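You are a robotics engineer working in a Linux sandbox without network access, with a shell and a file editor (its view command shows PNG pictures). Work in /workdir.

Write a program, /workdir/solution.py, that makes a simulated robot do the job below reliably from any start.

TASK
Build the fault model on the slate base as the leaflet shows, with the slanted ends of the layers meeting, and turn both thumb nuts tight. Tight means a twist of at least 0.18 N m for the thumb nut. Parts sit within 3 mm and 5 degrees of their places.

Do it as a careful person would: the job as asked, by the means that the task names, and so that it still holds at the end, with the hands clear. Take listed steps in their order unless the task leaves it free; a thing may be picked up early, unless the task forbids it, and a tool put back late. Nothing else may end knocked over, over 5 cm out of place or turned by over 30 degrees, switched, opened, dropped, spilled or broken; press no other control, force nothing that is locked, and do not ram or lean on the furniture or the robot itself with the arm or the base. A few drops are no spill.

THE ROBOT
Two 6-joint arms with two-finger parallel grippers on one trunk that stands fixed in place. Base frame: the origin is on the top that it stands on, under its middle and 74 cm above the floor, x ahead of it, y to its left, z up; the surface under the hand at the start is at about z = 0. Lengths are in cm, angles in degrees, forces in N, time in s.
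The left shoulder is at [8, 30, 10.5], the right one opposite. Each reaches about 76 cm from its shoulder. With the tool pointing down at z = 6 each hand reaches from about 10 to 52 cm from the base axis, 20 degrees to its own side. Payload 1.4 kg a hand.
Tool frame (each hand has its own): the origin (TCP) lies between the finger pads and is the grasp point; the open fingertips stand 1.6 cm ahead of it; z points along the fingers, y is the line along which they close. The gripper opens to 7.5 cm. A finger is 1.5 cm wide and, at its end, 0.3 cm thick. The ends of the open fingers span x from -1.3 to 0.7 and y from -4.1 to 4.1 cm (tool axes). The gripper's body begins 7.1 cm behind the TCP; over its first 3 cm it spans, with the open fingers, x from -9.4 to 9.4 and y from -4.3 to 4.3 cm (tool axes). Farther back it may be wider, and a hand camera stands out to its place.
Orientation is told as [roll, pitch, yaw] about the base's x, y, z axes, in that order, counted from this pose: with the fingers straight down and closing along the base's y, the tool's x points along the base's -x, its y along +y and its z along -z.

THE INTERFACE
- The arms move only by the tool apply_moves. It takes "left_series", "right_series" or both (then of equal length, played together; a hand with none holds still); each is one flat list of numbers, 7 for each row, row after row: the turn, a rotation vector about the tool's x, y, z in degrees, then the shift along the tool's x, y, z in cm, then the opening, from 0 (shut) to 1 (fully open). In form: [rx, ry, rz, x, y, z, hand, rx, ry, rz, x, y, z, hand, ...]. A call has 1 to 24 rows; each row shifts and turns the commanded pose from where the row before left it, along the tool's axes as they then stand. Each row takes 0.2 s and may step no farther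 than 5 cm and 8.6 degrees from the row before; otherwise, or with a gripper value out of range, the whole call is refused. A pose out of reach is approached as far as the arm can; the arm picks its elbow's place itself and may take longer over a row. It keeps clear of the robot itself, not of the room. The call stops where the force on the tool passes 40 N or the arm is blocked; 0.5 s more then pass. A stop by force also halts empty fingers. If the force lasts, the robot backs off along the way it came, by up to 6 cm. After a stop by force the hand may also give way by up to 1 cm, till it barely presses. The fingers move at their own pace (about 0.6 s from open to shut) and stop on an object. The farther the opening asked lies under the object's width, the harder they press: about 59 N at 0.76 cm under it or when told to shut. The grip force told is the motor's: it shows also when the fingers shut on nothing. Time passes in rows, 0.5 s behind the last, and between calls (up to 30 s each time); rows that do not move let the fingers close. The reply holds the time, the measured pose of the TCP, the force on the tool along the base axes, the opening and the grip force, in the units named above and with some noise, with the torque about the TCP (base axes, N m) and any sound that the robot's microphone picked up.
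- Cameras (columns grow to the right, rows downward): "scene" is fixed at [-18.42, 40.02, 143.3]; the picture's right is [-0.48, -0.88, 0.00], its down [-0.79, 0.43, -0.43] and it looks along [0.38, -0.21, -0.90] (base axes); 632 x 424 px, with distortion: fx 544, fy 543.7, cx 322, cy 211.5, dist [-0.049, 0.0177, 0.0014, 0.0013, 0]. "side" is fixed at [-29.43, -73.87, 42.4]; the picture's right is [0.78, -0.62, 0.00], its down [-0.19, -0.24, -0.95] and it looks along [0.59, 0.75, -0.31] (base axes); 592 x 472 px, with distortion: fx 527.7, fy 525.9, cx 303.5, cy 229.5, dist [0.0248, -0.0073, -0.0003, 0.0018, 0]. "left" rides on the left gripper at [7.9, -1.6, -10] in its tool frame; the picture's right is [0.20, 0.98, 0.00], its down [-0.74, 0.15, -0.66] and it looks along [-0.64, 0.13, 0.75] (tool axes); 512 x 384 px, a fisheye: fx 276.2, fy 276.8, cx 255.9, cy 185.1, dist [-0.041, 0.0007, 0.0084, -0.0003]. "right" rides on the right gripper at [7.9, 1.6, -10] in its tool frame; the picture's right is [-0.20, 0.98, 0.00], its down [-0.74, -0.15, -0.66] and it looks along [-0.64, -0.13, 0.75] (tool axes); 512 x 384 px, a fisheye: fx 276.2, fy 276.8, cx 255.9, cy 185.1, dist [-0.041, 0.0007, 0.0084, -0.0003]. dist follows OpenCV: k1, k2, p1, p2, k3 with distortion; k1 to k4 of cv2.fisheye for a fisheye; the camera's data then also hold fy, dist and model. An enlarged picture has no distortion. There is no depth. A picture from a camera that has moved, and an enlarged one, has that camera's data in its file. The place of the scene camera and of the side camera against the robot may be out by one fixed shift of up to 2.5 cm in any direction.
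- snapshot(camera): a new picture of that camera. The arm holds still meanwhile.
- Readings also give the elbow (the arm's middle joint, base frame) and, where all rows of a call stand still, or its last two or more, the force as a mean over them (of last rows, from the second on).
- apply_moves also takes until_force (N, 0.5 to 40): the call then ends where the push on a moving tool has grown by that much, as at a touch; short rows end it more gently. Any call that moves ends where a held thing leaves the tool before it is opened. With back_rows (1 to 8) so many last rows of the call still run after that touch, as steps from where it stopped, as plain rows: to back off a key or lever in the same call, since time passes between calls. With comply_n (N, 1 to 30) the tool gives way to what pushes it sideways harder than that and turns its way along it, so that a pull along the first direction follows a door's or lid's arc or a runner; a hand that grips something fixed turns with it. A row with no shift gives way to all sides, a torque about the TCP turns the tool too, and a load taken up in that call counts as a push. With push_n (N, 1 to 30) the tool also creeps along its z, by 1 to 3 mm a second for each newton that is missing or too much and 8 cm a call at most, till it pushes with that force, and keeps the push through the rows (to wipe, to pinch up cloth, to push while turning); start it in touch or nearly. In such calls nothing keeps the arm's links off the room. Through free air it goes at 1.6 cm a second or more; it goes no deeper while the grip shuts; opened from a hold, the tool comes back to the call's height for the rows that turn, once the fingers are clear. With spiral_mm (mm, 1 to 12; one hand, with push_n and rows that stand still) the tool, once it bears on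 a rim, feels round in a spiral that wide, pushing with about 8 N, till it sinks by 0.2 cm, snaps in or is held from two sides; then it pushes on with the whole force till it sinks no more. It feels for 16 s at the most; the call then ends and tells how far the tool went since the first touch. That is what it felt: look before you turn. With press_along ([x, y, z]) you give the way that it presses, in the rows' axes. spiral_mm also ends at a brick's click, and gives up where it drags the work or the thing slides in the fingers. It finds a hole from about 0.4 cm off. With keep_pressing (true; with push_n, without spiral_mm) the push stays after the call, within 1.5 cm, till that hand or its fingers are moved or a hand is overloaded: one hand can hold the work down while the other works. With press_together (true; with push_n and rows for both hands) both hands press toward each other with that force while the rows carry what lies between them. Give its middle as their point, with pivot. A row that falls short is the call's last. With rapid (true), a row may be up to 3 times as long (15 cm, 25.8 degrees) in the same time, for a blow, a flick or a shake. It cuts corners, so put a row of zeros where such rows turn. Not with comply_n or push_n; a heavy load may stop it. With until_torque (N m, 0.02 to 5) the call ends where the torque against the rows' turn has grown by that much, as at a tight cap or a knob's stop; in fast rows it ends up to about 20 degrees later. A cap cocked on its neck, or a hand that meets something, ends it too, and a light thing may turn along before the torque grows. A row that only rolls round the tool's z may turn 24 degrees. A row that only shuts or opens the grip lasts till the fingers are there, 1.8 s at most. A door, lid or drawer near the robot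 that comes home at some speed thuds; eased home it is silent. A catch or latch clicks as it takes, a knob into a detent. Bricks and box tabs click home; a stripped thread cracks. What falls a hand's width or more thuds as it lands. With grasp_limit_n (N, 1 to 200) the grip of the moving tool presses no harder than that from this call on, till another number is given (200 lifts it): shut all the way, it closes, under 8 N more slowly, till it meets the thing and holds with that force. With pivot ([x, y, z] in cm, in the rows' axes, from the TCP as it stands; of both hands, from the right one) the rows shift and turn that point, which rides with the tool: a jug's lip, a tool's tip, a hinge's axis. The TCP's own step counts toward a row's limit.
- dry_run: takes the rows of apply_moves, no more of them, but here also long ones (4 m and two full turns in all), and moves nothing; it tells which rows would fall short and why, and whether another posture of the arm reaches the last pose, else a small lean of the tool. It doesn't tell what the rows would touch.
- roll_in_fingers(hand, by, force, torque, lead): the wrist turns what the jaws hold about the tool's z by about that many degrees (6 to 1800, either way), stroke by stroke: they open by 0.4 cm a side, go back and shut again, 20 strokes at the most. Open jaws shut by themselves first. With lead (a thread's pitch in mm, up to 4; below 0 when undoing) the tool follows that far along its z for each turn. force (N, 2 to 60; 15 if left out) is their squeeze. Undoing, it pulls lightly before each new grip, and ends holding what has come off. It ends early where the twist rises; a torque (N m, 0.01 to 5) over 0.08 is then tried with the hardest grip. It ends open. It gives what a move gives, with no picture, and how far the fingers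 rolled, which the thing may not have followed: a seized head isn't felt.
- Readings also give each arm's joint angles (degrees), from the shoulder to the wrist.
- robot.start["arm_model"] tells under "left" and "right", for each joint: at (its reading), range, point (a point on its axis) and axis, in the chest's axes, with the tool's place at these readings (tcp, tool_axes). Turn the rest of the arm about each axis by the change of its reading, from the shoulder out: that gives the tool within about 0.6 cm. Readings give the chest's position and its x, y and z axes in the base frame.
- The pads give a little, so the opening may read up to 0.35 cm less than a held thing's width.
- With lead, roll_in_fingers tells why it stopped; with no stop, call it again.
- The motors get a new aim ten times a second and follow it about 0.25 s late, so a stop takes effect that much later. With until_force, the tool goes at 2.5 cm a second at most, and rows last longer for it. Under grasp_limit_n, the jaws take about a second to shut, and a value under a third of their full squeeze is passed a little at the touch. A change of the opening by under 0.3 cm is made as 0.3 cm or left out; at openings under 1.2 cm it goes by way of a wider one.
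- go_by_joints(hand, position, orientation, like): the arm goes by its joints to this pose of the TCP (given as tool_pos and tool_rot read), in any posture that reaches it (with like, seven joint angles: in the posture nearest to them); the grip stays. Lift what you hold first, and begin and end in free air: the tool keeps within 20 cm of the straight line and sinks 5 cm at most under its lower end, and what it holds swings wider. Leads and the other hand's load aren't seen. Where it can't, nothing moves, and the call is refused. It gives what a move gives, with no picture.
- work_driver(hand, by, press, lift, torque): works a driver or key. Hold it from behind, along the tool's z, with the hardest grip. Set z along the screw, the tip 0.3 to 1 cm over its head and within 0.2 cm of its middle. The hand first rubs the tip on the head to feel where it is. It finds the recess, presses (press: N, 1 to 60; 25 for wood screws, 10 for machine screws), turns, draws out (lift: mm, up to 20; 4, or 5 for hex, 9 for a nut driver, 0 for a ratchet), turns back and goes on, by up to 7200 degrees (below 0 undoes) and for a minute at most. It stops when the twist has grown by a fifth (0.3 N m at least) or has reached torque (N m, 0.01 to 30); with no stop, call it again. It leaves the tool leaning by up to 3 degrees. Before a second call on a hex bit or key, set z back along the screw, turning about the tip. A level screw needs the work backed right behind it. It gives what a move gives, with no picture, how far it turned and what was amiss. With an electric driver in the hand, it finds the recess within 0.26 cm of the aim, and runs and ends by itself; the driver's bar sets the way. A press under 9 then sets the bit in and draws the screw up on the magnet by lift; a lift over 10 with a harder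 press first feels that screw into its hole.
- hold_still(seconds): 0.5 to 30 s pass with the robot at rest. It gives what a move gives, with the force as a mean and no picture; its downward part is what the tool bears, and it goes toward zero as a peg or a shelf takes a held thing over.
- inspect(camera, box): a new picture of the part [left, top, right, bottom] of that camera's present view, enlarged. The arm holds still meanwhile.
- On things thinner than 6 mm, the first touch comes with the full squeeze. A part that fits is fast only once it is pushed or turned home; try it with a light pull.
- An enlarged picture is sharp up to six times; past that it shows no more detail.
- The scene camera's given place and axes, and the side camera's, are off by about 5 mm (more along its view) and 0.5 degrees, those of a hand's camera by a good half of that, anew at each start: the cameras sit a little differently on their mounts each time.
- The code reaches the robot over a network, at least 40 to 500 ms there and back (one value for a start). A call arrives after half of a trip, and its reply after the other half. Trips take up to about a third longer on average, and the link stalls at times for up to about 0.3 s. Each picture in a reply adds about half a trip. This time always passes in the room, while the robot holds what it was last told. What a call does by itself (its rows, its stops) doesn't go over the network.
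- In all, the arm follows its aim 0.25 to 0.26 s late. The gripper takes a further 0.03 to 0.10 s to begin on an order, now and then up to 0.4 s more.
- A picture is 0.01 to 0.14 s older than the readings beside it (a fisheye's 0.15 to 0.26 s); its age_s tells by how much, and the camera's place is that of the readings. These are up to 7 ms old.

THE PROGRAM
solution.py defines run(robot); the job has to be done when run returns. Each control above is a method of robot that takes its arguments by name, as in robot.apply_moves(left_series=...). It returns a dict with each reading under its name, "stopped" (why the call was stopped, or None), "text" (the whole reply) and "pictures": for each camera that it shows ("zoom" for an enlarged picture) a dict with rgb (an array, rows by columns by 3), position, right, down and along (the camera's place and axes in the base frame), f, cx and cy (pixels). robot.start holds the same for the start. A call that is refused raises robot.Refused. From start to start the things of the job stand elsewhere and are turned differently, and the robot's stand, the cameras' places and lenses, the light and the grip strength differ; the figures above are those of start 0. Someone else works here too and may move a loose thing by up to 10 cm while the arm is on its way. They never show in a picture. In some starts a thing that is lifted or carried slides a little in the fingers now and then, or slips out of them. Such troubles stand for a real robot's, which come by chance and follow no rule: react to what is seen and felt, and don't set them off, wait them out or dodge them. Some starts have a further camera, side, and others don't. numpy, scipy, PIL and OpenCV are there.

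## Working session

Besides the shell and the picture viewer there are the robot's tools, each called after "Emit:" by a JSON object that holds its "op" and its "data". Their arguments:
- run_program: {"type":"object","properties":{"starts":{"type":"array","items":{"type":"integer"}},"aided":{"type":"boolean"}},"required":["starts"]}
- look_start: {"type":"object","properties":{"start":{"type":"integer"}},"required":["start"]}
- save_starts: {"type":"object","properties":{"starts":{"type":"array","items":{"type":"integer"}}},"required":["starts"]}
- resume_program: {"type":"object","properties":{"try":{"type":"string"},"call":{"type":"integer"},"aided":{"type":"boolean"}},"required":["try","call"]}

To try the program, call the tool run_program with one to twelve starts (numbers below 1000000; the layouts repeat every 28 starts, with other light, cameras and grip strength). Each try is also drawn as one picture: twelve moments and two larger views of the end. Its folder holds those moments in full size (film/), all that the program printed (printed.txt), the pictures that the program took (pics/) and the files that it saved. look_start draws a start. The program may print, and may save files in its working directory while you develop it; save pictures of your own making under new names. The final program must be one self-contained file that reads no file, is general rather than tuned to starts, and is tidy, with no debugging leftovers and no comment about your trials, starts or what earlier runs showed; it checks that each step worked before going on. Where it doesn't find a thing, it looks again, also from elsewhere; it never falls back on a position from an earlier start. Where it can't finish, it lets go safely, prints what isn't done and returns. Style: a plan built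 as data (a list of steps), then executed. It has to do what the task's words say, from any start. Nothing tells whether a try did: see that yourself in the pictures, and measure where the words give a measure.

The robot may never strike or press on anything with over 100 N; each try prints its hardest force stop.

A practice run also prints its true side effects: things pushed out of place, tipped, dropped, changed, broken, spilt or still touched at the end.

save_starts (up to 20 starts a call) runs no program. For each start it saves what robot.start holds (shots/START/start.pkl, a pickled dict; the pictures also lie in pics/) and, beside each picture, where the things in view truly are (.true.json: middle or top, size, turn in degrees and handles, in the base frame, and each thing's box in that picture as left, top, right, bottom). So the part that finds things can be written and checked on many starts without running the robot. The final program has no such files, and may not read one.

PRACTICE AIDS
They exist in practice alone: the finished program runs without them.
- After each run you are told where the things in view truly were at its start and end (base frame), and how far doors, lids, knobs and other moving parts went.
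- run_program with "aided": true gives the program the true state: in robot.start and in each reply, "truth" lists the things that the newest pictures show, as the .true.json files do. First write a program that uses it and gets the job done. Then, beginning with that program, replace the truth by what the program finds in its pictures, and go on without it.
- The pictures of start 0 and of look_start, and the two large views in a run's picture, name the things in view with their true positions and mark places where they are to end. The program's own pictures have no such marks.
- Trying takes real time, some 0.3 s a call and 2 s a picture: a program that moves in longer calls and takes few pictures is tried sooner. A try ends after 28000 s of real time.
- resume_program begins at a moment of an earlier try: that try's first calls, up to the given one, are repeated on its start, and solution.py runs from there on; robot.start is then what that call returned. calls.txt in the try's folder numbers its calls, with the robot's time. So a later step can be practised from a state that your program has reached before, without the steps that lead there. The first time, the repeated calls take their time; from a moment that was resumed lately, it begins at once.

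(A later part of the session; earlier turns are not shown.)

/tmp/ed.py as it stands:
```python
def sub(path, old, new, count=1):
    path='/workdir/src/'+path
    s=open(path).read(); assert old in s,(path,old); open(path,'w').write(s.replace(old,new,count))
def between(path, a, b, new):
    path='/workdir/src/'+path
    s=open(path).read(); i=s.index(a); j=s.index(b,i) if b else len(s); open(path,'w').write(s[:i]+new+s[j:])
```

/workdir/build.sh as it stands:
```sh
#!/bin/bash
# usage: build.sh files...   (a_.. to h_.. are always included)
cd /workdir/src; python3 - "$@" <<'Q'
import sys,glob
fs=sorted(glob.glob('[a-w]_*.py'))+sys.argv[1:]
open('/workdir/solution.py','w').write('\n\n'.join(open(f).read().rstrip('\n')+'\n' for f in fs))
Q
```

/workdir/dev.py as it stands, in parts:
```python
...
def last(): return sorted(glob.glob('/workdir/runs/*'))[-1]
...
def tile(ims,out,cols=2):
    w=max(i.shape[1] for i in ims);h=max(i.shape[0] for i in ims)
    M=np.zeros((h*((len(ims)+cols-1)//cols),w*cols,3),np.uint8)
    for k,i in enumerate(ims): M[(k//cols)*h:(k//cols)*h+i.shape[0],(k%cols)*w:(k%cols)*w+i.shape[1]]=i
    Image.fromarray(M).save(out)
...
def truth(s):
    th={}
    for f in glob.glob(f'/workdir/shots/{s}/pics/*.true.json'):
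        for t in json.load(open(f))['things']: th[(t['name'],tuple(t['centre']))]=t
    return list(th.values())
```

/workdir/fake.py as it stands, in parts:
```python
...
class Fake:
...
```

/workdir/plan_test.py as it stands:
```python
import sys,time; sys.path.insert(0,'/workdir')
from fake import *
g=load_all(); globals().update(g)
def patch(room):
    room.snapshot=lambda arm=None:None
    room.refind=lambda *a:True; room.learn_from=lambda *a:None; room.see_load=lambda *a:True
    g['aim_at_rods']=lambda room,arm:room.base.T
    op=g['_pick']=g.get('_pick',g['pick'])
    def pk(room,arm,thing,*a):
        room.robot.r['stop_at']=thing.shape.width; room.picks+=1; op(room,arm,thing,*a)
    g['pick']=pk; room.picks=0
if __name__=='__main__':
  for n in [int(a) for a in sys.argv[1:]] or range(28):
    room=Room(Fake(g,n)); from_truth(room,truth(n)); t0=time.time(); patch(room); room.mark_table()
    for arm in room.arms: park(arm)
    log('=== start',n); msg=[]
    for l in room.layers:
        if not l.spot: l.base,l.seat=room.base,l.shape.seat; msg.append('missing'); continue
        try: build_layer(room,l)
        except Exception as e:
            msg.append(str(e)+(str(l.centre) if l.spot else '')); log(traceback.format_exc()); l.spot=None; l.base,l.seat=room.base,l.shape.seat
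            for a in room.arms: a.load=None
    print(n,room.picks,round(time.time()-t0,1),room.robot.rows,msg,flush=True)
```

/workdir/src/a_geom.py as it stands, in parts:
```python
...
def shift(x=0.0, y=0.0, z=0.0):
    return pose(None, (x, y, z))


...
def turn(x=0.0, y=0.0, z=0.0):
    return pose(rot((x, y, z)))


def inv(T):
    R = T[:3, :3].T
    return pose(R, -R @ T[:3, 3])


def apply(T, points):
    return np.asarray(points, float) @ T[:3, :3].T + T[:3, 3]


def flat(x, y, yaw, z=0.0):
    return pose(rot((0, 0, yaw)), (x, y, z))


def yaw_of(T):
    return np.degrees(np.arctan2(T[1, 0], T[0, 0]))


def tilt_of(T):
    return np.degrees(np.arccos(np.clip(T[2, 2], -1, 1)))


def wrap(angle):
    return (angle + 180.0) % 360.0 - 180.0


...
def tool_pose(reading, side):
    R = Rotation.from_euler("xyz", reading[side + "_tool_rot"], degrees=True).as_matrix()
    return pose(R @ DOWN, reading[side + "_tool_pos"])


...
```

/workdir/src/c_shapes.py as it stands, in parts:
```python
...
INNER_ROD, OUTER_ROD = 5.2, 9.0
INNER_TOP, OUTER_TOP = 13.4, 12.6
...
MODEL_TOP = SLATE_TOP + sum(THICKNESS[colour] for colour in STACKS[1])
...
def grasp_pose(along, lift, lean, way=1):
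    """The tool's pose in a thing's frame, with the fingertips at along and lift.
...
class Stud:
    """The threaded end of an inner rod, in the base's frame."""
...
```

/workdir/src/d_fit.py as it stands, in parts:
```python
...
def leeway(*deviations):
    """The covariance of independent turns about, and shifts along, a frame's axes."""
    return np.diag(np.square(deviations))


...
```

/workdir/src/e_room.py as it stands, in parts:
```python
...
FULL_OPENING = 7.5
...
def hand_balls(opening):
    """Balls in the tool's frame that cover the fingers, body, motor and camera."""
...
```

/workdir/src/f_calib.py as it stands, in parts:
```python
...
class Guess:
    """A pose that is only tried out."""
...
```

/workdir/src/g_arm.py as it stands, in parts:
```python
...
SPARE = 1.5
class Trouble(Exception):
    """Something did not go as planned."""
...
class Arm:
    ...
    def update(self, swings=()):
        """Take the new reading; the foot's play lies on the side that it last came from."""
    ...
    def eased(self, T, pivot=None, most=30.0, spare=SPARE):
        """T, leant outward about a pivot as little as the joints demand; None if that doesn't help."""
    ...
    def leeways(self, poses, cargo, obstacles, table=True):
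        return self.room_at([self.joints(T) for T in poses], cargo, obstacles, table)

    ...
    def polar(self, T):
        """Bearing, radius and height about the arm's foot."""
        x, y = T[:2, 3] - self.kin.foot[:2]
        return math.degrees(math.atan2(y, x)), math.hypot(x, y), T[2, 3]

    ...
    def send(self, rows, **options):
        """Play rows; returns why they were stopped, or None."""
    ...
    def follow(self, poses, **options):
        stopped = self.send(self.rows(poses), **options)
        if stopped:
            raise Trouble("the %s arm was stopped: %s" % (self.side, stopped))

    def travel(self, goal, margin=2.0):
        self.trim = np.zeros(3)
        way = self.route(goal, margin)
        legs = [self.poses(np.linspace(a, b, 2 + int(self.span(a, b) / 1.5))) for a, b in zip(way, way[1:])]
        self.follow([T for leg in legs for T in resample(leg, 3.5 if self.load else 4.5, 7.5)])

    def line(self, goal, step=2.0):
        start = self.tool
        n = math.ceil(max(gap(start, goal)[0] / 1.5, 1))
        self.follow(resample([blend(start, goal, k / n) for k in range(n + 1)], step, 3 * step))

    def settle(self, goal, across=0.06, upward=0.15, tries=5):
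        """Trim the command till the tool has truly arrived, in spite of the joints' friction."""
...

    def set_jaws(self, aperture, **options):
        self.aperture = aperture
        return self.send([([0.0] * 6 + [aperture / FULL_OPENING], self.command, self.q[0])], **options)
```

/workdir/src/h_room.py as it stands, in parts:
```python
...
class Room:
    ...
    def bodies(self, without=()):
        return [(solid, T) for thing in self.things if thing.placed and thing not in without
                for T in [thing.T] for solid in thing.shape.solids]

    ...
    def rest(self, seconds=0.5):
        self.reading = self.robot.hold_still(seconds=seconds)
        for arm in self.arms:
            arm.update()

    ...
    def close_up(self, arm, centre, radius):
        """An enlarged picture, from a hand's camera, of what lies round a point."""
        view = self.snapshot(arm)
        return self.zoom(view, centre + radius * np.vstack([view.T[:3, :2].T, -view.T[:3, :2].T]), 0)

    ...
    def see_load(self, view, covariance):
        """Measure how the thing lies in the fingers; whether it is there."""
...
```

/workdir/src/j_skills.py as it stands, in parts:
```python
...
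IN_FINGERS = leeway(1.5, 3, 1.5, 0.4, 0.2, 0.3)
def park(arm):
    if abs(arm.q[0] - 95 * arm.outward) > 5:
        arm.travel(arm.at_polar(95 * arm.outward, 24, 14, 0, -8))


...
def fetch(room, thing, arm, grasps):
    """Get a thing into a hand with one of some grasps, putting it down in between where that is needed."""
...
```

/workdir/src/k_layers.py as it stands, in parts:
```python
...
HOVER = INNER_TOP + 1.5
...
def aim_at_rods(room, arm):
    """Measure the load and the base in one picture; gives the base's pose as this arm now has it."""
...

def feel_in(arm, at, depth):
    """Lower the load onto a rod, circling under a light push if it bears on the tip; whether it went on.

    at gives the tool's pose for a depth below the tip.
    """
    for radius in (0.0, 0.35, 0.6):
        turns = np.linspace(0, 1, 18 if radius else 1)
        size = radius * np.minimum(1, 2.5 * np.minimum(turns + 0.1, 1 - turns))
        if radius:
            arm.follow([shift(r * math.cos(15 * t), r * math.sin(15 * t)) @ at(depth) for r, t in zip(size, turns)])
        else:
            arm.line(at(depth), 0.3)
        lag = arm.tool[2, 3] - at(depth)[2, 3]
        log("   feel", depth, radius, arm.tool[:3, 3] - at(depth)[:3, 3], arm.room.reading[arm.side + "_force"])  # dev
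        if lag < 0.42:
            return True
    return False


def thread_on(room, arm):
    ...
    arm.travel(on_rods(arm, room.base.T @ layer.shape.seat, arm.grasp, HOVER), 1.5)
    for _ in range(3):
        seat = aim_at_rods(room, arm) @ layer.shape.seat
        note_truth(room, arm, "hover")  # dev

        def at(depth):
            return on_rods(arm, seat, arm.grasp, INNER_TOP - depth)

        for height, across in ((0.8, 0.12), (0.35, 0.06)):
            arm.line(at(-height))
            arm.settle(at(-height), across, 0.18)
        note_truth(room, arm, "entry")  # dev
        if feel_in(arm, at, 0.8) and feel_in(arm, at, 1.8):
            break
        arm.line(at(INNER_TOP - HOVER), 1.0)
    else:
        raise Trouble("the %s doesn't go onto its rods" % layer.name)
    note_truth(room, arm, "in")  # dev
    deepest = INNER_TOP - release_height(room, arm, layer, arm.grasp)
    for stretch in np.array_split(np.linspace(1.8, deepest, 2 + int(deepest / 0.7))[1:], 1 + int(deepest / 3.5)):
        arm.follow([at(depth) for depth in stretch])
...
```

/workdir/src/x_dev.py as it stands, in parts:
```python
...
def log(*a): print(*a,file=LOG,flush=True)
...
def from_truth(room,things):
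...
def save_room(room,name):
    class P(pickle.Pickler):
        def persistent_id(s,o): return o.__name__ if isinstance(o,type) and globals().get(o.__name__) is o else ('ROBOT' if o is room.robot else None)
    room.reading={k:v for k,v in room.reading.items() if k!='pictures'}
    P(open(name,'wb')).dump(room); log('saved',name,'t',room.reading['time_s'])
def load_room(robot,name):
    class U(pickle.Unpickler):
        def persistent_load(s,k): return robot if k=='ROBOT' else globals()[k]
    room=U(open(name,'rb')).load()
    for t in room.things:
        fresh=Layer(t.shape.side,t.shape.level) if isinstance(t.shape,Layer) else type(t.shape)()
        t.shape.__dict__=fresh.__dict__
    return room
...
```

```bash
cd /workdir; rm /tmp/m.png; cat $(ls -d runs/* | tail -1)/log.txt | cut -c1-250;  python3 - <<'Q'
from dev import *
R=last()
ims=[np.array(Image.open(f).resize((400,400))) for f in sorted(glob.glob(R+'/fit_*')) if Image.open(f).size[0]==Image.open(f).size[1]]
ims+=[np.array(Image.open(f'{R}/z_{k}.jpg').resize((400,400))) for k in ('down','turn2','open','shut1','turned3','end')]
tile(ims,'/tmp/m.png',4)
Q
```

```text
      fit 1 right thumb nut 0.85 43
      fit 1 right slate base 0.8 99
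      fit 2 right thumb nut 0.87 50
   in hand [ 0.59 -0.95 -0.   -0.07 -0.06 -0.04] opening 2.52
[ 0.01 -1.12 -0.   -0.09 -0.02 -0.04]
      fit 3 right slate base 0.87 49
      fit 3 right thumb nut 0.83 50
   base local [-0.02 -0.04 -0.06  0.09  0.02  0.04]
hover-55 t 874.3 est [36.9  -8.4  15.71] 161 true [([36.9, -8.3, 15.8], 130.0, 1)] [([36.8, -3.0], -85.0)] F [-0.6, -0.1, -1.8] [-0.01, -0.05, 0.0] 2.52 55.3
      fit 4 right slate base 0.84 20
      fit 4 right thumb nut 0.9 93
[ 0.14 -1.1  -0.05  0.   -0.07  0.07]
rod [37.14 -8.26 13.44] [37.13 -8.24 13.4 ]
      fit 5 right slate base 0.82 58
      fit 5 right thumb nut 0.86 51
   base local [ 0.01  0.02  0.06 -0.01 -0.01  0.02]
hover55 t 881.3 est [37.38 -8.71 15.59] -91 true [([37.4, -8.7, 15.6], -122.0, 0)] [([36.8, -3.0], -85.0)] F [0.7, -0.4, -0.5] [-0.04, -0.02, -0.02] 2.52 55.0
      fit 6 right slate base 0.9 11
      fit 6 right thumb nut 0.92 96
[ 0.42 -1.08 -0.16 -0.02 -0.02  0.12]
rod [37.1  -8.31 13.4 ] [37.13 -8.24 13.4 ]
above t 891.5 est [37.04 -8.3  14.44] -90 true [([37.1, -8.3, 14.4], -121.0, 1)] [([36.8, -3.0], -85.0)] F [1.1, 1.1, 0.7] [-0.01, 0.02, -0.02] 2.52 54.8
down t 894.5 est [37.14 -8.21 13.71] -90 true [([37.2, -8.2, 13.7], -121.0, 0)] [([36.8, -3.0], -85.0)] F [1.2, 1.3, 2.1] [0.0, 0.07, -0.04] 2.52 55.0
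turn0 t 897.6 est [37.21 -8.25 13.7 ] -124 true [([37.2, -8.2, 13.7], -155.0, 0)] [([36.8, -3.0], -85.0)] F [-0.3, 0.4, 2.1] [-0.1, -0.11, 0.04] 2.52 54.8
turn1 t 900.8 est [37.32 -8.39 13.67] -164 true [([37.2, -8.2, 13.7], 166.0, 0)] [([36.8, -3.0], -85.0)] F [0.1, 0.3, -0.1] [-0.33, -0.09, 0.04] 2.52 55.2
turn2 t 904.0 est [37.32 -8.43 13.65] 161 true [([37.2, -8.2, 13.7], 130.0, 0)] [([36.8, -3.0], -85.0)] F [-0.3, -0.2, 0.0] [0.01, 0.0, 0.04] 2.52 55.2
open t 907.1 est [37.33 -8.36 13.71] 160 true [([37.2, -8.2, 13.7], 130.0, 0)] [([36.8, -3.0], -85.0)] F [0.8, -0.7, -0.9] [-0.02, -0.02, 0.0] 4.21 0.1
shut0 t 915.4 est [37.12 -8.35 13.6 ] -90 true [([37.2, -8.2, 13.7], 130.0, 0)] [([36.8, -3.0], -85.0)] F [-0.3, 0.0, -0.4] [-0.04, 0.06, -0.01] 2.52 16.4
turned0 t 920.1 est [37.1  -8.27 13.51] 161 true [([37.2, -8.2, 13.6], 23.0, 0)] [([36.8, -3.0], -85.0)] F [-1.0, -1.0, 0.4] [0.05, -0.03, 0.02] 2.52 16.5
shut1 t 930.2 est [37.12 -8.34 13.55] -90 true [([37.2, -8.2, 13.6], 23.0, 0)] [([36.8, -3.0], -85.0)] F [0.6, -0.7, 2.3] [0.02, 0.07, 0.03] 2.55 16.5
turned1 t 935.0 est [37.08 -8.24 13.49] 160 true [([37.2, -8.2, 13.6], -87.0, 0)] [([36.8, -3.0], -85.0)] F [-1.5, -0.7, 0.4] [-0.05, 0.04, 0.06] 2.55 16.2
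shut2 t 943.3 est [37.1  -8.3  13.49] -90 true [([37.2, -8.2, 13.6], -87.0, 0)] [([36.8, -3.0], -85.0)] F [-0.2, -0.1, 1.1] [-0.04, 0.04, 0.0] 2.55 17.6
turned2 t 948.0 est [37.15 -8.28 13.43] 160 true [([37.2, -8.2, 13.6], 165.0, 0)] [([36.8, -3.0], -85.0)] F [-1.3, -1.6, 0.4] [0.09, -0.01, 0.0] 2.55 16.8
shut3 t 955.8 est [37.13 -8.28 13.63] -90 true [([37.2, -8.2, 13.6], 165.0, 0)] [([36.8, -3.0], -85.0)] F [0.1, 0.3, 1.2] [0.03, -0.1, 0.0] 2.52 16.5
turned3 t 960.5 est [37.21 -8.36 13.52] 161 true [([37.2, -8.2, 13.6], 55.0, 0)] [([36.8, -3.0], -85.0)] F [-0.8, -0.4, 0.6] [-0.15, 0.05, 0.02] 2.52 15.6
end t 962.7 est [37.2  -8.35 13.53] 161 true [([37.2, -8.2, 13.6], 55.0, 0)] [([36.8, -3.0], -85.0)] F [-0.3, -0.6, 0.6] [0.0, 0.01, 0.02] 4.21 0.1
```

View /tmp/m.png

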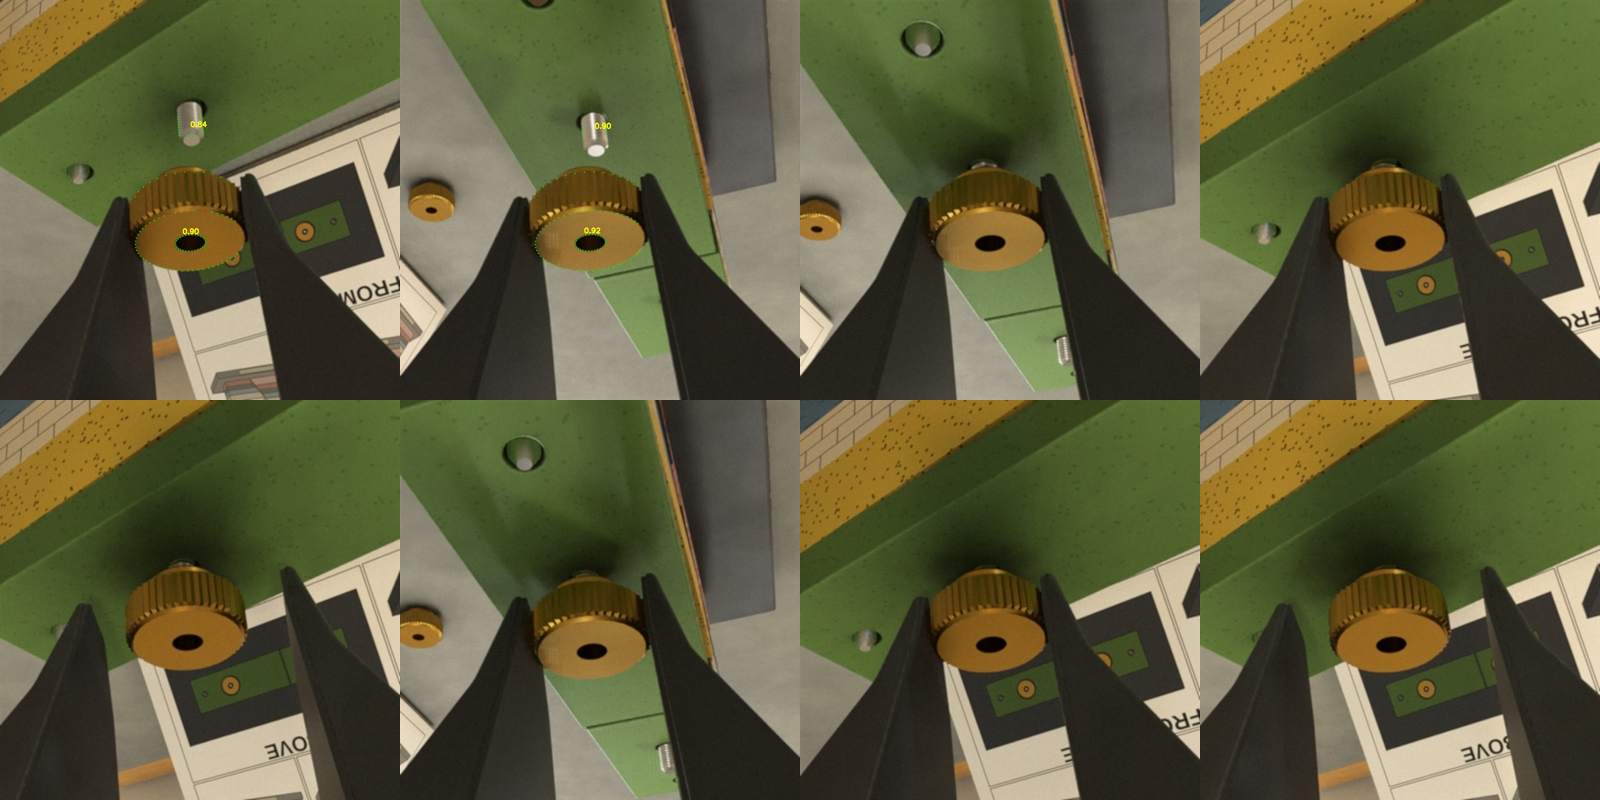

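```bash
cd /workdir && cat > src/l_nuts.py <<'Q'
# ---------------------------------------------------------------- the thumb nuts

NUT_OPEN = 4.2
NUT_STARTS = INNER_TOP - 0.4
PITCH = 0.1
TIGHT = 0.3


class Swing:
    """How the nearer arm holds a nut on an inner rod, and how far it can turn it in one stroke."""

    def __init__(self, room, side):
        self.rod = apply(room.base.T, (side * INNER_ROD, 0, 0))
        self.arm = arm = min(room.arms, key=lambda arm: arm.polar(shift(*self.rod))[1])
        self.bearing = arm.polar(shift(*self.rod))[0]
        obstacles = room.fixtures + room.bodies([room.base] + room.layers + room.nuts)

        def free(grasp, heading):
            poses = [self.at(height, heading) @ grasp for height in (MODEL_TOP, INNER_TOP)]
            return (min(map(arm.margin, poses)) > SPARE + 1
                    and arm.leeways(poses, hand_balls(NUT_OPEN), obstacles).min() > 1.0)

        ways = []
        for lean in (20, 30, 40):
            grasp = grasp_pose(-0.1, 0.3, lean)
            ends = [way * max([0, *itertools.takewhile(lambda angle: free(grasp, way * angle), range(0, 86, 5))])
                    for way in (1, -1)]
            ways.append((ends[0] - ends[1] - 2 * lean, ends, grasp))
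        _, (self.first, self.last), self.grasp = max(ways, key=lambda way: way[0])
        if self.first - self.last < 30:
            raise Trouble("no hand can turn a nut on that rod")

    def at(self, height, heading):
        """The pose of a nut on the rod."""
        return flat(*self.rod[:2], self.bearing + 180 + heading, height)

    def arc(self, height, start, end, grasp, step=8.3):
        return [self.at(height, heading) @ grasp for heading in np.linspace(start, end, 1 + math.ceil(abs(end - start) / step))[1:]]


def see_nut_in_hand(room, arm):
    view = room.close_up(arm, (arm.tool @ inv(arm.grasp))[:3, 3], 3.6)
    if not room.see_load(view, IN_FINGERS):
        raise Trouble("the nut lies badly in the fingers")
    arm.grasp = turn(z=-yaw_of(arm.grasp)) @ arm.grasp
    return view


def set_nut_on(room, side):
    swing = Swing(room, side)
    arm = swing.arm
    nut = min((nut for nut in room.nuts if nut.spot), key=lambda nut: arm.polar(nut.T)[1])
    facing = arm.polar(nut.T)[0] + 180 - yaw_of(nut.T)
    fetch(room, nut, arm, [turn(z=facing + angle) @ swing.grasp for angle in sorted(range(-105, 106, 15), key=abs)])
    arm.grasp = turn(z=-yaw_of(arm.grasp)) @ arm.grasp
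    for heading in (0.7 * swing.first, 0.2 * swing.first, 0.5 * swing.first, 0.0):
        def at(depth):
            T = swing.at(INNER_TOP - depth, heading)
            return arm.eased(T @ arm.grasp, T[:3, 3])

        arm.travel(at(INNER_TOP - HOVER), 1.0)
        aim_at_rods(room, arm)
        view, stud = see_nut_in_hand(room, arm), Stud(side)
        fit = room.fit(view, room.base, room.base.spot, leeway(0, 0, 0, 0.15, 0.15, 0), stud)
        if fit.count < 8 or fit.score < stud.clear:
            raise Trouble("the rod's end is not where it was")
        swing.rod = apply(fit.world, stud.middle)
        log("   rod", swing.rod, apply(room.base.T, stud.middle), "swing", swing.first, swing.last)  # dev
        come_over(arm, at)
        if feel_in(arm, at, 0.9, 0.22):
            see_nut_in_hand(room, arm)
            height = (arm.tool @ inv(arm.grasp))[2, 3] - swing.rod[2] + INNER_TOP
            log("   nut at", height)  # dev
            if height < INNER_TOP - 0.2:
                break
        arm.line(at(INNER_TOP - HOVER), 1.0)
    else:
        raise Trouble("the nut doesn't go onto its rod")
    arm.trim = np.zeros(3)
    arm.follow(swing.arc(NUT_STARTS - 0.4, heading, swing.last, arm.grasp))
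    arm.set_jaws(NUT_OPEN)
    arm.load, nut.base, nut.seat = None, room.base, shift(side * INNER_ROD, 0, NUT_STARTS)


def look_at_nut(room, swing, nut):
    """Measure where a nut stands on its rod, and how high."""
    view = room.close_up(swing.arm, nut.centre, 3.0)
    fit = room.fit(view, nut, Guess(swing.at(nut.seat[2, 3], 0)), leeway(0.3, 0.3, 1, 0.3, 0.3, 0.3))
    if fit.count < 30 or fit.score < nut.shape.clear:
        raise Trouble("the nut is not on its rod")
    log("   nut seen", fit.world[:3, 3], "thought", swing.rod, nut.seat[2, 3])  # dev
    swing.rod, nut.seat[2, 3] = fit.world[:3, 3], np.clip(fit.world[2, 3], MODEL_TOP, NUT_STARTS)


def turn_tight(room, side):
    swing = Swing(room, side)
    arm, nut = swing.arm, next(nut for nut in room.nuts if nut.base and nut.seat[0, 3] * side > 0)
    heading, trim = swing.last, np.zeros(3)
    for stroke in range(60):
        if stroke % 4 == 0:
            look_at_nut(room, swing, nut)
        height = nut.seat[2, 3]
        arm.trim = trim
        back = swing.arc(height, heading, swing.first, swing.grasp)
        arm.follow(back)
        arm.settle(back[-1], 0.2, 0.15, 3)
        trim, arm.trim = arm.trim, np.zeros(3)
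        rows = arm.jaw_row(0.0) + arm.rows(swing.arc(height - 0.1, swing.first, swing.last, swing.grasp))
        stopped = arm.send(rows, grasp_limit_n=20, until_torque=TIGHT)
        heading = wrap(yaw_of(arm.tool @ inv(swing.grasp)) - swing.bearing - 180)
        log("   stroke", stroke, room.reading["time_s"], stopped, round(heading), round(height, 2), trim, room.reading[arm.side + "_force"], room.reading[arm.side + "_wrist_torque"], arm.opening, room.reading[arm.side + "_gripper_force"])  # dev
        nut.seat[2, 3] = max(MODEL_TOP, height - PITCH * (swing.first - heading) / 360)
        if stopped:
            for k in range(3): room.rest(); log("    rest", room.reading[arm.side + "_wrist_torque"], wrap(yaw_of(arm.tool @ inv(swing.grasp)) - swing.bearing - 180))  # dev
            if height < MODEL_TOP + 0.2:
                return swing, heading
        arm.set_jaws(NUT_OPEN)
Q
python3 - <<'Q'
import sys; sys.path.insert(0,'/tmp')
from ed import *
between('g_arm.py','    def set_jaws',None,'''    def jaw_row(self, aperture):
        self.aperture = aperture
        return [([0.0] * 6 + [aperture / FULL_OPENING], self.command, self.q[0])]

    def set_jaws(self, aperture, **options):
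        return self.send(self.jaw_row(aperture), **options)
''')
sub('k_layers.py','def feel_in(arm, at, depth):','''def come_over(arm, at):
    """Bring the load close over a rod's tip; at gives the tool's pose for a depth below the tip."""
    for height, across in ((0.8, 0.12), (0.35, 0.06)):
        arm.line(at(-height))
        arm.settle(at(-height), across, 0.18)


def feel_in(arm, at, depth, needed):''')
sub('k_layers.py','''whether it went on.

    at gives the tool's pose for a depth below the tip.
    """''','''whether it went on."""''')
sub('k_layers.py','if lag < 0.42:','if depth - lag > needed:')
sub('k_layers.py','''        for height, across in ((0.8, 0.12), (0.35, 0.06)):
            arm.line(at(-height))
            arm.settle(at(-height), across, 0.18)
        note''','''        come_over(arm, at)
        note''')
sub('k_layers.py','feel_in(arm, at, 0.8) and feel_in(arm, at, 1.8)','feel_in(arm, at, 0.8, 0.35) and feel_in(arm, at, 1.8, 1.3)')
Q
cat > src/x_exp8.py <<'Q'
def tr(room,arm,tag):
    r=room.robot.inspect(camera=arm.side,box=[176,70,336,230])
    ts=[(t['centre'],t['yaw'],t['tilt']) for t in r['truth'] if t['name'] in('thumb nut','slate base') and t['centre'][2]>5]
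    log(tag,ts,room.reading[arm.side+'_wrist_torque'],room.reading[arm.side+'_gripper_force'])
def run(robot):
    room=load_room(robot,'/workdir/runs/012_start19/room.pkl'); room.rest()
    try:
        park(room.arms[1])
        set_nut_on(room,-1)
        swing,h=turn_tight(room,-1); arm=swing.arm
        save_room(room,'room.pkl')
        tr(room,arm,'stop')
        for k in range(10):
            h-=3
            arm.follow([swing.at(MODEL_TOP,h)@swing.grasp]); room.rest(); tr(room,arm,'more %.1f %.1f'%(h,wrap(yaw_of(arm.tool @ inv(swing.grasp)) - swing.bearing - 180)))
            if h<swing.last or abs(room.reading[arm.side+'_wrist_torque'][2])>0.9: break
        arm.set_jaws(NUT_OPEN); room.rest(); tr(room,arm,'open')
    except Exception: log(traceback.format_exc())
Q
./build.sh x_dev.py x_exp8.py; cat > /tmp/t6.py <<'Q'
import sys; sys.path.insert(0,'/workdir')
from plan_test import *
for n in range(28):
    room=Room(Fake(g,n)); from_truth(room,truth(n))
    print(n,[(s.first,s.last,round(180-tilt_of(s.grasp))) for s in (Swing(room,-1),Swing(room,1))],end='; ')
Q
python3 /tmp/t6.py
```

```text
0 [(55, -55, 20), (80, -80, 20)]; 1 [(80, -80, 20), (85, -85, 20)]; 2 [(85, -85, 20), (85, -85, 20)]; 3 [(65, -65, 20), (85, -85, 20)]; 4 [(80, -80, 20), (70, -70, 20)]; 5 [(85, -85, 20), (80, -80, 20)]; 6 [(85, -85, 20), (75, -75, 20)]; 7 [(80, -80, 20), (85, -85, 20)]; 8 [(85, -85, 20), (85, -85, 20)]; 9 [(85, -85, 20), (80, -80, 20)]; 10 [(85, -85, 20), (85, -85, 20)]; 11 [(80, -80, 20), (65, -65, 20)]; 12 [(80, -80, 20), (60, -60, 20)]; 13 [(70, -70, 20), (70, -70, 20)]; 14 [(80, -80, 20), (55, -55, 20)]; 15 [(85, -85, 20), (65, -65, 20)]; 16 [(85, -85, 20), (80, -80, 20)]; 17 [(85, -85, 20), (85, -85, 20)]; 18 [(80, -80, 20), (85, -85, 20)]; 19 [(65, -65, 20), (75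, -75, 20)]; 20 [(85, -85, 20), (75, -75, 20)]; 21 [(75, -75, 20), (70, -70, 20)]; 22 [(60, -60, 30), (55, -55, 30)]; 23 [(85, -85, 20), (65, -65, 20)]; 24 [(80, -80, 20), (60, -60, 20)]; 25 [(80, -80, 20), (85, -85, 20)]; 26 [(70, -70, 20), (85, -85, 20)]; 27 [(85, -85, 20), (85, -85, 20)]; 
```

Emit:
{"op": "resume_program", "data": {"try": "012_start19", "call": 606, "aided": true}}

```text
start 19: the program ran to its end; ended at 1119 s after 135 calls; force stops 0; side effects: none; picture: runs/016_start19/film.png
truly, at the start (base frame, cm): slate base middle [36.8, -3.1, 6.7], turned -85.0 degrees; pink layer middle [29.1, 20.2, 1.2], turned -94.0 degrees; red layer middle [18.9, -45.5, 0.8], turned -103.0 degrees; black layer middle [50.5, 29.8, 0.7], turned 99.0 degrees; blue layer middle [23.3, -32.1, 0.8], turned -163.0 degrees; cream layer middle [40.3, 48.1, 1.0], turned -48.0 degrees; green layer middle [42.7, -27.9, 0.7], turned 113.0 degrees; red layer middle [21.2, -5.8, 0.8], turned -76.0 degrees; black layer middle [52.1, 45.6, 0.7], turned -52.0 degrees; blue layer middle [57.0, -33.6, 0.8], turned -113.0 degrees; cream layer middle [18.2, 24.4, 1.0], turned -85.0 degrees; yellow layer middle [40.1, -41.2, 1.2], turned -75.0 degrees; green layer middle [41.8, 23.3, 0.7], turned -96.0 degrees; thumb nut middle [25.9, -14.8, 0.7], turned -174.0 degrees; thumb nut middle [49.3, 7.4, 0.7], turned -7.0 degrees; leaflet middle [63.7, -0.4, 13.3], turned -90.0 degrees
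truly, at the end (base frame, cm): slate base middle [36.8, -3.1, 6.7], turned -85.0 degrees; pink layer middle [36.4, 1.1, 3.4], turned -85.0 degrees; red layer middle [36.4, 1.7, 5.4], turned -85.0 degrees; black layer middle [36.3, 2.0, 6.8], turned -85.0 degrees; blue layer middle [36.3, 2.3, 8.3], turned -85.0 degrees; cream layer middle [36.3, 2.7, 10.1], turned -85.0 degrees; green layer middle [36.2, 3.1, 11.7], turned -86.0 degrees; red layer middle [37.2, -9.1, 3.0], turned -85.0 degrees; black layer middle [37.2, -8.8, 4.5], turned -85.0 degrees; blue layer middle [37.3, -8.5, 5.9], turned -85.0 degrees; cream layer middle [37.2, -8.1, 7.7], turned -86.0 degrees; yellow layer middle [37.1, -7.4, 9.9], turned -85.0 degrees; green layer middle [37.2, -7.1, 11.8], turned -86.0 degrees; thumb nut middle [25.9, -14.8, 0.7], turned -174.0 degrees; thumb nut middle [36.3, 2.1, 13.1], turned -12.0 degrees; leaflet middle [63.7, -0.4, 13.3], turned -90.0 degrees
```

```bash
cd /workdir; cat $(ls -d runs/* | tail -1)/log.txt | cut -c1-250
```

```text
      fit 1 left thumb nut 0.92 40
      fit 2 left thumb nut 0.91 39
   in hand [ 0.56 -0.34  0.    0.13 -0.03  0.3 ] opening 2.5
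      fit 3 left slate base 0.85 44
      fit 3 left thumb nut 0.94 39
   base local [ 0.04 -0.01  0.    0.03  0.05  0.01]
      fit 4 left thumb nut 0.93 96
      fit 4 left slate base 0.86 34
   rod [36.33  2.18 13.45] [36.28  2.13 13.4 ] swing 60 -60
   feel 0.9 0.0 [-0.05  0.04  0.86] [-2.1, 0.8, 2.5]
   feel 0.9 0.35 [-0.05  0.03  0.85] [-0.8, 1.7, 2.2]
   feel 0.9 0.6 [ 0.09 -0.02  0.45] [2.1, 0.0, 3.2]
      fit 5 left thumb nut 0.92 93
   nut at 12.91165346773509
      fit 6 left thumb nut 0.89 105
   nut seen [36.33  1.94 12.87] thought [36.28  2.13  0.  ] 13.0
   stroke 0 919.4 None -60 12.87 [-0.36  0.02  0.51] [-3.3, 2.7, 0.0] [-0.03, -0.13, 0.05] 2.5 16.3
   stroke 1 930.7 None -60 12.83 [-0.34 -0.1  -0.04] [-5.8, 2.6, 0.2] [-0.1, -0.2, 0.0] 2.52 16.1
   stroke 2 941.1 None -60 12.8 [-0.3  -0.1   0.08] [-4.4, 2.5, 0.6] [-0.02, -0.1, 0.06] 2.52 16.3
   stroke 3 950.6 None -60 12.77 [-0.3  -0.1   0.08] [1.4, 0.3, 0.1] [0.08, -0.04, 0.03] 2.52 16.2
      fit 7 left thumb nut 0.87 105
   nut seen [36.32  1.95 12.77] thought [36.33  1.94 12.87] 12.73508604239355
   stroke 4 961.8 None -60 12.77 [-0.3  -0.1   0.08] [2.3, 0.1, 1.5] [0.03, 0.03, 0.07] 2.52 16.5
   stroke 5 971.6 None -60 12.73 [-0.3  -0.1   0.08] [-4.5, 2.5, 0.0] [-0.1, -0.18, 0.01] 2.52 16.7
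   stroke 6 981.9 None -60 12.7 [-0.35 -0.2   0.22] [-2.6, 1.7, -0.5] [0.0, -0.02, 0.05] 2.52 15.9
   stroke 7 991.5 None -60 12.67 [-0.35 -0.2   0.22] [1.2, -1.0, 1.8] [0.12, 0.04, 0.0] 2.52 16.3
      fit 8 left thumb nut 0.87 105
   nut seen [36.27  1.9  12.62] thought [36.32  1.95 12.77] 12.633714501090203
   stroke 8 1002.5 None -60 12.62 [-0.35 -0.2   0.22] [-3.6, 2.7, -0.1] [0.03, -0.06, 0.01] 2.52 16.4
   stroke 9 1012.1 None -60 12.58 [-0.35 -0.2   0.22] [-1.5, 0.6, 0.4] [0.03, 0.15, 0.03] 2.52 16.8
   stroke 10 1021.8 None -60 12.55 [-0.35 -0.2   0.22] [-1.9, 1.1, 0.2] [0.04, 0.09, 0.04] 2.52 16.5
   stroke 11 1032.3 None -60 12.52 [-0.35 -0.37  0.17] [-1.7, 1.1, 0.6] [0.08, 0.11, 0.03] 2.52 16.8
      fit 9 left thumb nut 0.87 105
   nut seen [36.31  1.92 12.49] thought [36.27  1.9  12.62] 12.484842631230958
   stroke 12 1043.3 None -60 12.49 [-0.35 -0.37  0.17] [-2.1, 2.6, -0.5] [0.02, 0.09, 0.06] 2.52 16.4
   stroke 13 1052.8 None -60 12.46 [-0.35 -0.37  0.17] [-3.6, 2.2, -0.3] [0.0, -0.18, 0.05] 2.52 15.9
   stroke 14 1062.8 None -60 12.42 [-0.35 -0.37  0.17] [-0.8, 0.0, -0.4] [0.07, 0.15, 0.06] 2.52 16.1
   stroke 15 1072.3 None -60 12.4 [-0.35 -0.37  0.17] [-1.3, 0.4, -0.6] [0.07, 0.14, 0.05] 2.52 16.3
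      fit 10 left thumb nut 0.88 105
   nut seen [36.36  1.92 12.35] thought [36.31  1.92 12.49] 12.399999999999999
   stroke 16 1084.0 None -60 12.4 [-0.28 -0.55  0.28] [-2.6, 1.4, 0.0] [0.09, 0.13, 0.1] 2.52 16.6
   stroke 17 1096.0 None -60 12.4 [-0.28 -0.55  0.28] [-4.0, 1.2, -0.7] [-0.06, 0.0, 0.13] 2.55 18.0
   !! 1107.8 left stopped in row 15 (left hand): the held thing left the tool; the commanded pose is now the measured one ['stopped in row 15 (left hand): the held thing left the tool; the commanded pose is now the measured one']
   stroke 18 1107.8 stopped in row 15 (left hand): the held thing left the tool; the commanded pose is now the measured one -51 12.4 [-0.28 -0.55  0.28] [-0.1, 0.1, -0.8] [-0.02, 0.01, 0.0] 0.0 2.4
    rest [-0.04, 0.02, -0.01] -51.47644803841325
    rest [-0.02, 0.02, -0.02] -51.47644803841325
    rest [-0.02, -0.03, -0.03] -51.47644803841325
saved room.pkl t 1111.0
stop [([36.8, -3.1, 6.7], -85.0, 0), ([36.3, 2.1, 13.1], -12.0, 0)] [-0.02, -0.03, -0.03] 2.4
more -54.4 -55.0 [([36.8, -3.1, 6.7], -85.0, 0), ([36.3, 2.1, 13.1], -12.0, 0)] [-0.05, 0.02, 0.02] 2.5
more -57.4 -58.1 [([36.8, -3.1, 6.7], -85.0, 0), ([36.3, 2.1, 13.1], -12.0, 0)] [-0.08, 0.0, -0.03] 2.1
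more -60.4 -61.2 [([36.8, -3.1, 6.7], -85.0, 0), ([36.3, 2.1, 13.1], -12.0, 0)] [-0.08, 0.01, 0.01] 2.2
open [([36.8, -3.1, 6.7], -85.0, 0), ([36.3, 2.1, 13.1], -12.0, 0)] [-0.07, -0.03, 0.01] 0.1
```

```bash
cd /workdir; awk '$2>1058 && $2<1090' runs/016_start19/calls.txt; cat src/l_nuts.py | sed -n '/^def turn_tight/,$p' | head -5
```

```text
709 1062.8 s apply_moves
710 1063.8 s apply_moves
711 1067.3 s apply_moves
712 1072.3 s apply_moves
713 1073.3 s apply_moves
714 1074.4 s hold_still
715 1074.4 s snapshot
716 1074.5 s inspect
717 1078.3 s apply_moves
718 1079.1 s apply_moves
719 1084.0 s apply_moves
720 1085.0 s apply_moves
721 1088.6 s apply_moves
def turn_tight(room, side):
    swing = Swing(room, side)
    arm, nut = swing.arm, next(nut for nut in room.nuts if nut.base and nut.seat[0, 3] * side > 0)
    heading, trim = swing.last, np.zeros(3)
    for stroke in range(60):
```

```bash
cd /workdir && cat > src/x_exp8.py <<'Q'
def tr(room,arm,tag):
    r=room.robot.inspect(camera=arm.side,box=[176,70,336,230])
    ts=[(t['centre'],t['yaw']) for t in r['truth'] if t['name'] in('thumb nut','slate base') and t['centre'][2]>5]
    log(tag,ts,room.reading[arm.side+'_force'],room.reading[arm.side+'_wrist_torque'],room.reading[arm.side+'_gripper_force'],arm.opening)
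    return ts[-1][1]
def run(robot):
    room=load_room(robot,'/workdir/runs/016_start19/room.pkl'); room.rest()
    try:
        swing=Swing(room,-1); arm=swing.arm; nut=[n for n in room.nuts if n.base][0]
        arm.aperture=NUT_OPEN; arm.trim*=0
        room.reading=robot.go_by_joints(hand='left',position=room.reading['left_tool_pos'],orientation=room.reading['left_tool_rot'])
        arm.update(); arm.command=tool_pose(room.reading,'left')
        h=swing.last
        for s in range(2):
            back=swing.arc(MODEL_TOP,h,swing.first,swing.grasp); arm.follow(back); arm.settle(back[-1],0.1,0.15)
            look_at_nut(room,swing,nut)
            arm.settle(swing.at(MODEL_TOP,swing.first)@swing.grasp,0.1,0.15); arm.trim=np.zeros(3)
            arm.set_jaws(0,grasp_limit_n=200); room.rest(); y0=tr(room,arm,'shut'); h=swing.first; still=0
            while h>swing.last:
                arm.follow(swing.arc(MODEL_TOP,h,h-12,swing.grasp,6)); h-=12
                y=tr(room,arm,'h %.1f %.1f'%(h,wrap(yaw_of(arm.tool @ inv(swing.grasp)) - swing.bearing - 180)))
                still+=abs(wrap(y-y0))<3; y0=y
                if still>2 or abs(room.reading['left_wrist_torque'][2])>0.7: s=9; break
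            arm.set_jaws(NUT_OPEN); room.rest(); tr(room,arm,'open')
            if s==9: break
    except Exception: log(traceback.format_exc())
Q
./build.sh x_dev.py x_exp8.py
```

```text
(no output)
```

Emit:
{"op": "resume_program", "data": {"try": "016_start19", "call": 710, "aided": true}}

```text
start 19: the program ran to its end; ended at 1111 s after 68 calls; force stops 0; side effects: none; picture: runs/017_start19/film.png
truly, at the start (base frame, cm): slate base middle [36.8, -3.1, 6.7], turned -85.0 degrees; pink layer middle [29.1, 20.2, 1.2], turned -94.0 degrees; red layer middle [18.9, -45.5, 0.8], turned -103.0 degrees; black layer middle [50.5, 29.8, 0.7], turned 99.0 degrees; blue layer middle [23.3, -32.1, 0.8], turned -163.0 degrees; cream layer middle [40.3, 48.1, 1.0], turned -48.0 degrees; green layer middle [42.7, -27.9, 0.7], turned 113.0 degrees; red layer middle [21.2, -5.8, 0.8], turned -76.0 degrees; black layer middle [52.1, 45.6, 0.7], turned -52.0 degrees; blue layer middle [57.0, -33.6, 0.8], turned -113.0 degrees; cream layer middle [18.2, 24.4, 1.0], turned -85.0 degrees; yellow layer middle [40.1, -41.2, 1.2], turned -75.0 degrees; green layer middle [41.8, 23.3, 0.7], turned -96.0 degrees; thumb nut middle [25.9, -14.8, 0.7], turned -174.0 degrees; thumb nut middle [49.3, 7.4, 0.7], turned -7.0 degrees; leaflet middle [63.7, -0.4, 13.3], turned -90.0 degrees
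truly, at the end (base frame, cm): slate base middle [36.8, -3.1, 6.7], turned -85.0 degrees; pink layer middle [36.4, 1.1, 3.4], turned -85.0 degrees; red layer middle [36.4, 1.7, 5.4], turned -85.0 degrees; black layer middle [36.3, 2.0, 6.8], turned -85.0 degrees; blue layer middle [36.3, 2.3, 8.3], turned -85.0 degrees; cream layer middle [36.3, 2.7, 10.1], turned -85.0 degrees; green layer middle [36.2, 3.1, 11.7], turned -86.0 degrees; red layer middle [37.2, -9.1, 3.0], turned -85.0 degrees; black layer middle [37.2, -8.8, 4.5], turned -85.0 degrees; blue layer middle [37.3, -8.5, 5.9], turned -85.0 degrees; cream layer middle [37.2, -8.1, 7.7], turned -86.0 degrees; yellow layer middle [37.1, -7.5, 9.9], turned -85.0 degrees; green layer middle [37.2, -7.1, 11.8], turned -86.0 degrees; thumb nut middle [25.9, -14.8, 0.7], turned -174.0 degrees; thumb nut middle [36.3, 2.1, 13.1], turned 33.0 degrees; leaflet middle [63.7, -0.4, 13.3], turned -90.0 degrees
```

```bash
cd /workdir; cat $(ls -d runs/* | tail -1)/log.txt | cut -c1-250
```

```text
      fit 1 left thumb nut 0.88 105
   nut seen [36.49  2.28 12.43] thought [36.28  2.13  0.  ] 12.399999999999999
shut [([36.8, -3.1, 6.7], -85.0), ([36.3, 2.1, 13.2], -87.0)] [-1.0, -0.8, 1.4] [0.02, 0.0, 0.01] 54.9 2.47
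h 48.0 48.6 [([36.8, -3.1, 6.7], -85.0), ([36.3, 2.1, 13.2], -98.0)] [0.4, -0.2, 0.8] [-0.31, -0.1, 0.08] 55.1 2.47
h 36.0 36.3 [([36.8, -3.1, 6.7], -85.0), ([36.3, 2.1, 13.2], -111.0)] [1.1, -1.2, -0.6] [-0.22, -0.11, 0.08] 55.2 2.47
h 24.0 24.4 [([36.8, -3.1, 6.7], -85.0), ([36.3, 2.1, 13.2], -123.0)] [1.1, -1.8, 0.0] [-0.15, 0.01, 0.02] 55.0 2.47
h 12.0 12.3 [([36.8, -3.1, 6.7], -85.0), ([36.3, 2.1, 13.2], -135.0)] [1.6, -2.1, 0.6] [-0.08, 0.08, 0.03] 54.6 2.47
h 0.0 0.1 [([36.8, -3.1, 6.7], -85.0), ([36.3, 2.1, 13.2], -147.0)] [-1.0, 0.6, -1.1] [-0.23, 0.02, 0.06] 54.3 2.47
h -12.0 -11.8 [([36.8, -3.1, 6.7], -85.0), ([36.3, 2.1, 13.2], -159.0)] [-1.4, 1.5, -3.6] [0.04, 0.1, 0.02] 54.9 2.47
h -24.0 -23.5 [([36.8, -3.1, 6.7], -85.0), ([36.3, 2.1, 13.2], -170.0)] [-0.5, -0.5, 0.1] [0.01, 0.28, 0.07] 54.8 2.47
h -36.0 -36.1 [([36.8, -3.1, 6.7], -85.0), ([36.3, 2.1, 13.2], 177.0)] [0.7, -1.4, -0.1] [-0.03, -0.17, -0.02] 54.7 2.47
h -48.0 -48.1 [([36.8, -3.1, 6.7], -85.0), ([36.3, 2.1, 13.1], 165.0)] [0.1, -1.4, -0.6] [0.08, 0.02, 0.02] 55.2 2.47
h -60.0 -59.8 [([36.8, -3.1, 6.7], -85.0), ([36.3, 2.1, 13.1], 153.0)] [-0.5, 0.1, -0.1] [0.09, 0.26, 0.03] 54.6 2.47
open [([36.8, -3.1, 6.7], -85.0), ([36.3, 2.1, 13.1], 153.0)] [-1.3, -0.8, -0.1] [0.02, -0.04, 0.01] 0.0 4.16
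      fit 2 left thumb nut 0.88 105
   nut seen [36.5   2.26 12.39] thought [36.49  2.28 12.43] 12.432070666431182
shut [([36.8, -3.1, 6.7], -85.0), ([36.3, 2.1, 13.1], 153.0)] [0.5, -0.6, 1.4] [0.22, 0.12, 0.0] 55.3 2.47
h 48.0 48.2 [([36.8, -3.1, 6.7], -85.0), ([36.3, 2.1, 13.1], 141.0)] [-1.1, 1.3, -0.3] [-0.24, 0.0, 0.04] 55.1 2.47
h 36.0 36.3 [([36.8, -3.1, 6.7], -85.0), ([36.3, 2.1, 13.1], 129.0)] [0.8, -2.1, 1.5] [-0.01, -0.14, 0.01] 55.2 2.47
h 24.0 24.4 [([36.8, -3.1, 6.7], -85.0), ([36.3, 2.1, 13.1], 118.0)] [-2.8, 2.4, 1.1] [-0.22, 0.0, 0.06] 54.9 2.47
h 12.0 11.9 [([36.8, -3.1, 6.7], -85.0), ([36.3, 2.1, 13.1], 105.0)] [-2.4, 0.3, 1.0] [0.0, -0.15, 0.08] 54.5 2.47
h 0.0 -0.1 [([36.8, -3.1, 6.7], -85.0), ([36.3, 2.1, 13.1], 93.0)] [-0.4, 0.7, -0.4] [0.08, 0.11, 0.01] 55.3 2.47
h -12.0 -11.9 [([36.8, -3.1, 6.7], -85.0), ([36.3, 2.1, 13.1], 81.0)] [-2.7, 0.7, -0.5] [0.04, 0.15, 0.09] 54.5 2.47
h -24.0 -23.9 [([36.8, -3.1, 6.7], -85.0), ([36.3, 2.1, 13.1], 69.0)] [1.0, -0.9, 1.2] [0.1, 0.07, 0.08] 55.6 2.47
h -36.0 -35.9 [([36.8, -3.1, 6.7], -85.0), ([36.3, 2.1, 13.1], 57.0)] [-2.0, -0.1, 0.2] [0.09, 0.14, 0.08] 54.8 2.47
h -48.0 -47.7 [([36.8, -3.1, 6.7], -85.0), ([36.3, 2.1, 13.1], 45.0)] [-1.0, -0.6, 2.4] [0.08, 0.2, 0.11] 55.3 2.47
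h -60.0 -59.6 [([36.8, -3.1, 6.7], -85.0), ([36.3, 2.1, 13.1], 34.0)] [-1.5, -0.3, -0.8] [0.1, 0.23, 0.12] 54.9 2.47
open [([36.8, -3.1, 6.7], -85.0), ([36.3, 2.1, 13.1], 33.0)] [-0.9, 0.3, -1.7] [-0.02, 0.0, 0.04] 0.0 4.16
```

```bash
cd /workdir && python3 - <<'Q'
import sys; sys.path.insert(0,'/tmp')
from ed import *
sub('x_exp8.py','for s in range(2):','for s in range(5):')
sub('x_exp8.py','            while h>swing.last:','''            if s<2: arm.follow(swing.arc(MODEL_TOP,h,swing.last,swing.grasp)); h=swing.last; tr(room,arm,'fast')
            while h>swing.last:''')
sub('x_exp8.py','>0.7: s=9','>0.55: s=9')
sub('x_exp8.py','h-12,swing.grasp,6)); h-=12','h-15,swing.grasp,6)); h-=15')
Q
./build.sh x_dev.py x_exp8.py
```

```text
(no output)
```

Emit:
{"op": "resume_program", "data": {"try": "016_start19", "call": 710, "aided": true}}

```text
start 19: the program ran to its end; ended at 1132 s after 78 calls; force stops 0; side effects: none; picture: runs/018_start19/film.png
truly, at the start (base frame, cm): slate base middle [36.8, -3.1, 6.7], turned -85.0 degrees; pink layer middle [29.1, 20.2, 1.2], turned -94.0 degrees; red layer middle [18.9, -45.5, 0.8], turned -103.0 degrees; black layer middle [50.5, 29.8, 0.7], turned 99.0 degrees; blue layer middle [23.3, -32.1, 0.8], turned -163.0 degrees; cream layer middle [40.3, 48.1, 1.0], turned -48.0 degrees; green layer middle [42.7, -27.9, 0.7], turned 113.0 degrees; red layer middle [21.2, -5.8, 0.8], turned -76.0 degrees; black layer middle [52.1, 45.6, 0.7], turned -52.0 degrees; blue layer middle [57.0, -33.6, 0.8], turned -113.0 degrees; cream layer middle [18.2, 24.4, 1.0], turned -85.0 degrees; yellow layer middle [40.1, -41.2, 1.2], turned -75.0 degrees; green layer middle [41.8, 23.3, 0.7],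 turned -96.0 degrees; thumb nut middle [25.9, -14.8, 0.7], turned -174.0 degrees; thumb nut middle [49.3, 7.4, 0.7], turned -7.0 degrees; leaflet middle [63.7, -0.4, 13.3], turned -90.0 degrees
truly, at the end (base frame, cm): slate base middle [36.8, -3.1, 6.7], turned -85.0 degrees; pink layer middle [36.4, 1.1, 3.4], turned -85.0 degrees; red layer middle [36.4, 1.7, 5.4], turned -85.0 degrees; black layer middle [36.3, 2.0, 6.8], turned -85.0 degrees; blue layer middle [36.3, 2.3, 8.3], turned -85.0 degrees; cream layer middle [36.3, 2.7, 10.1], turned -85.0 degrees; green layer middle [36.2, 3.1, 11.7], turned -86.0 degrees; red layer middle [37.2, -9.1, 3.0], turned -85.0 degrees; black layer middle [37.2, -8.8, 4.5], turned -85.0 degrees; blue layer middle [37.3, -8.5, 5.9], turned -85.0 degrees; cream layer middle [37.2, -8.1, 7.7], turned -86.0 degrees; yellow layer middle [37.1, -7.4, 9.9], turned -85.0 degrees; green layer middle [37.2, -7.1, 11.8], turned -86.0 degrees; thumb nut middle [25.9, -14.8, 0.7], turned -174.0 degrees; thumb nut middle [36.3, 2.1, 13.1], turned -76.0 degrees; leaflet middle [63.7, -0.4, 13.3], turned -90.0 degrees
```

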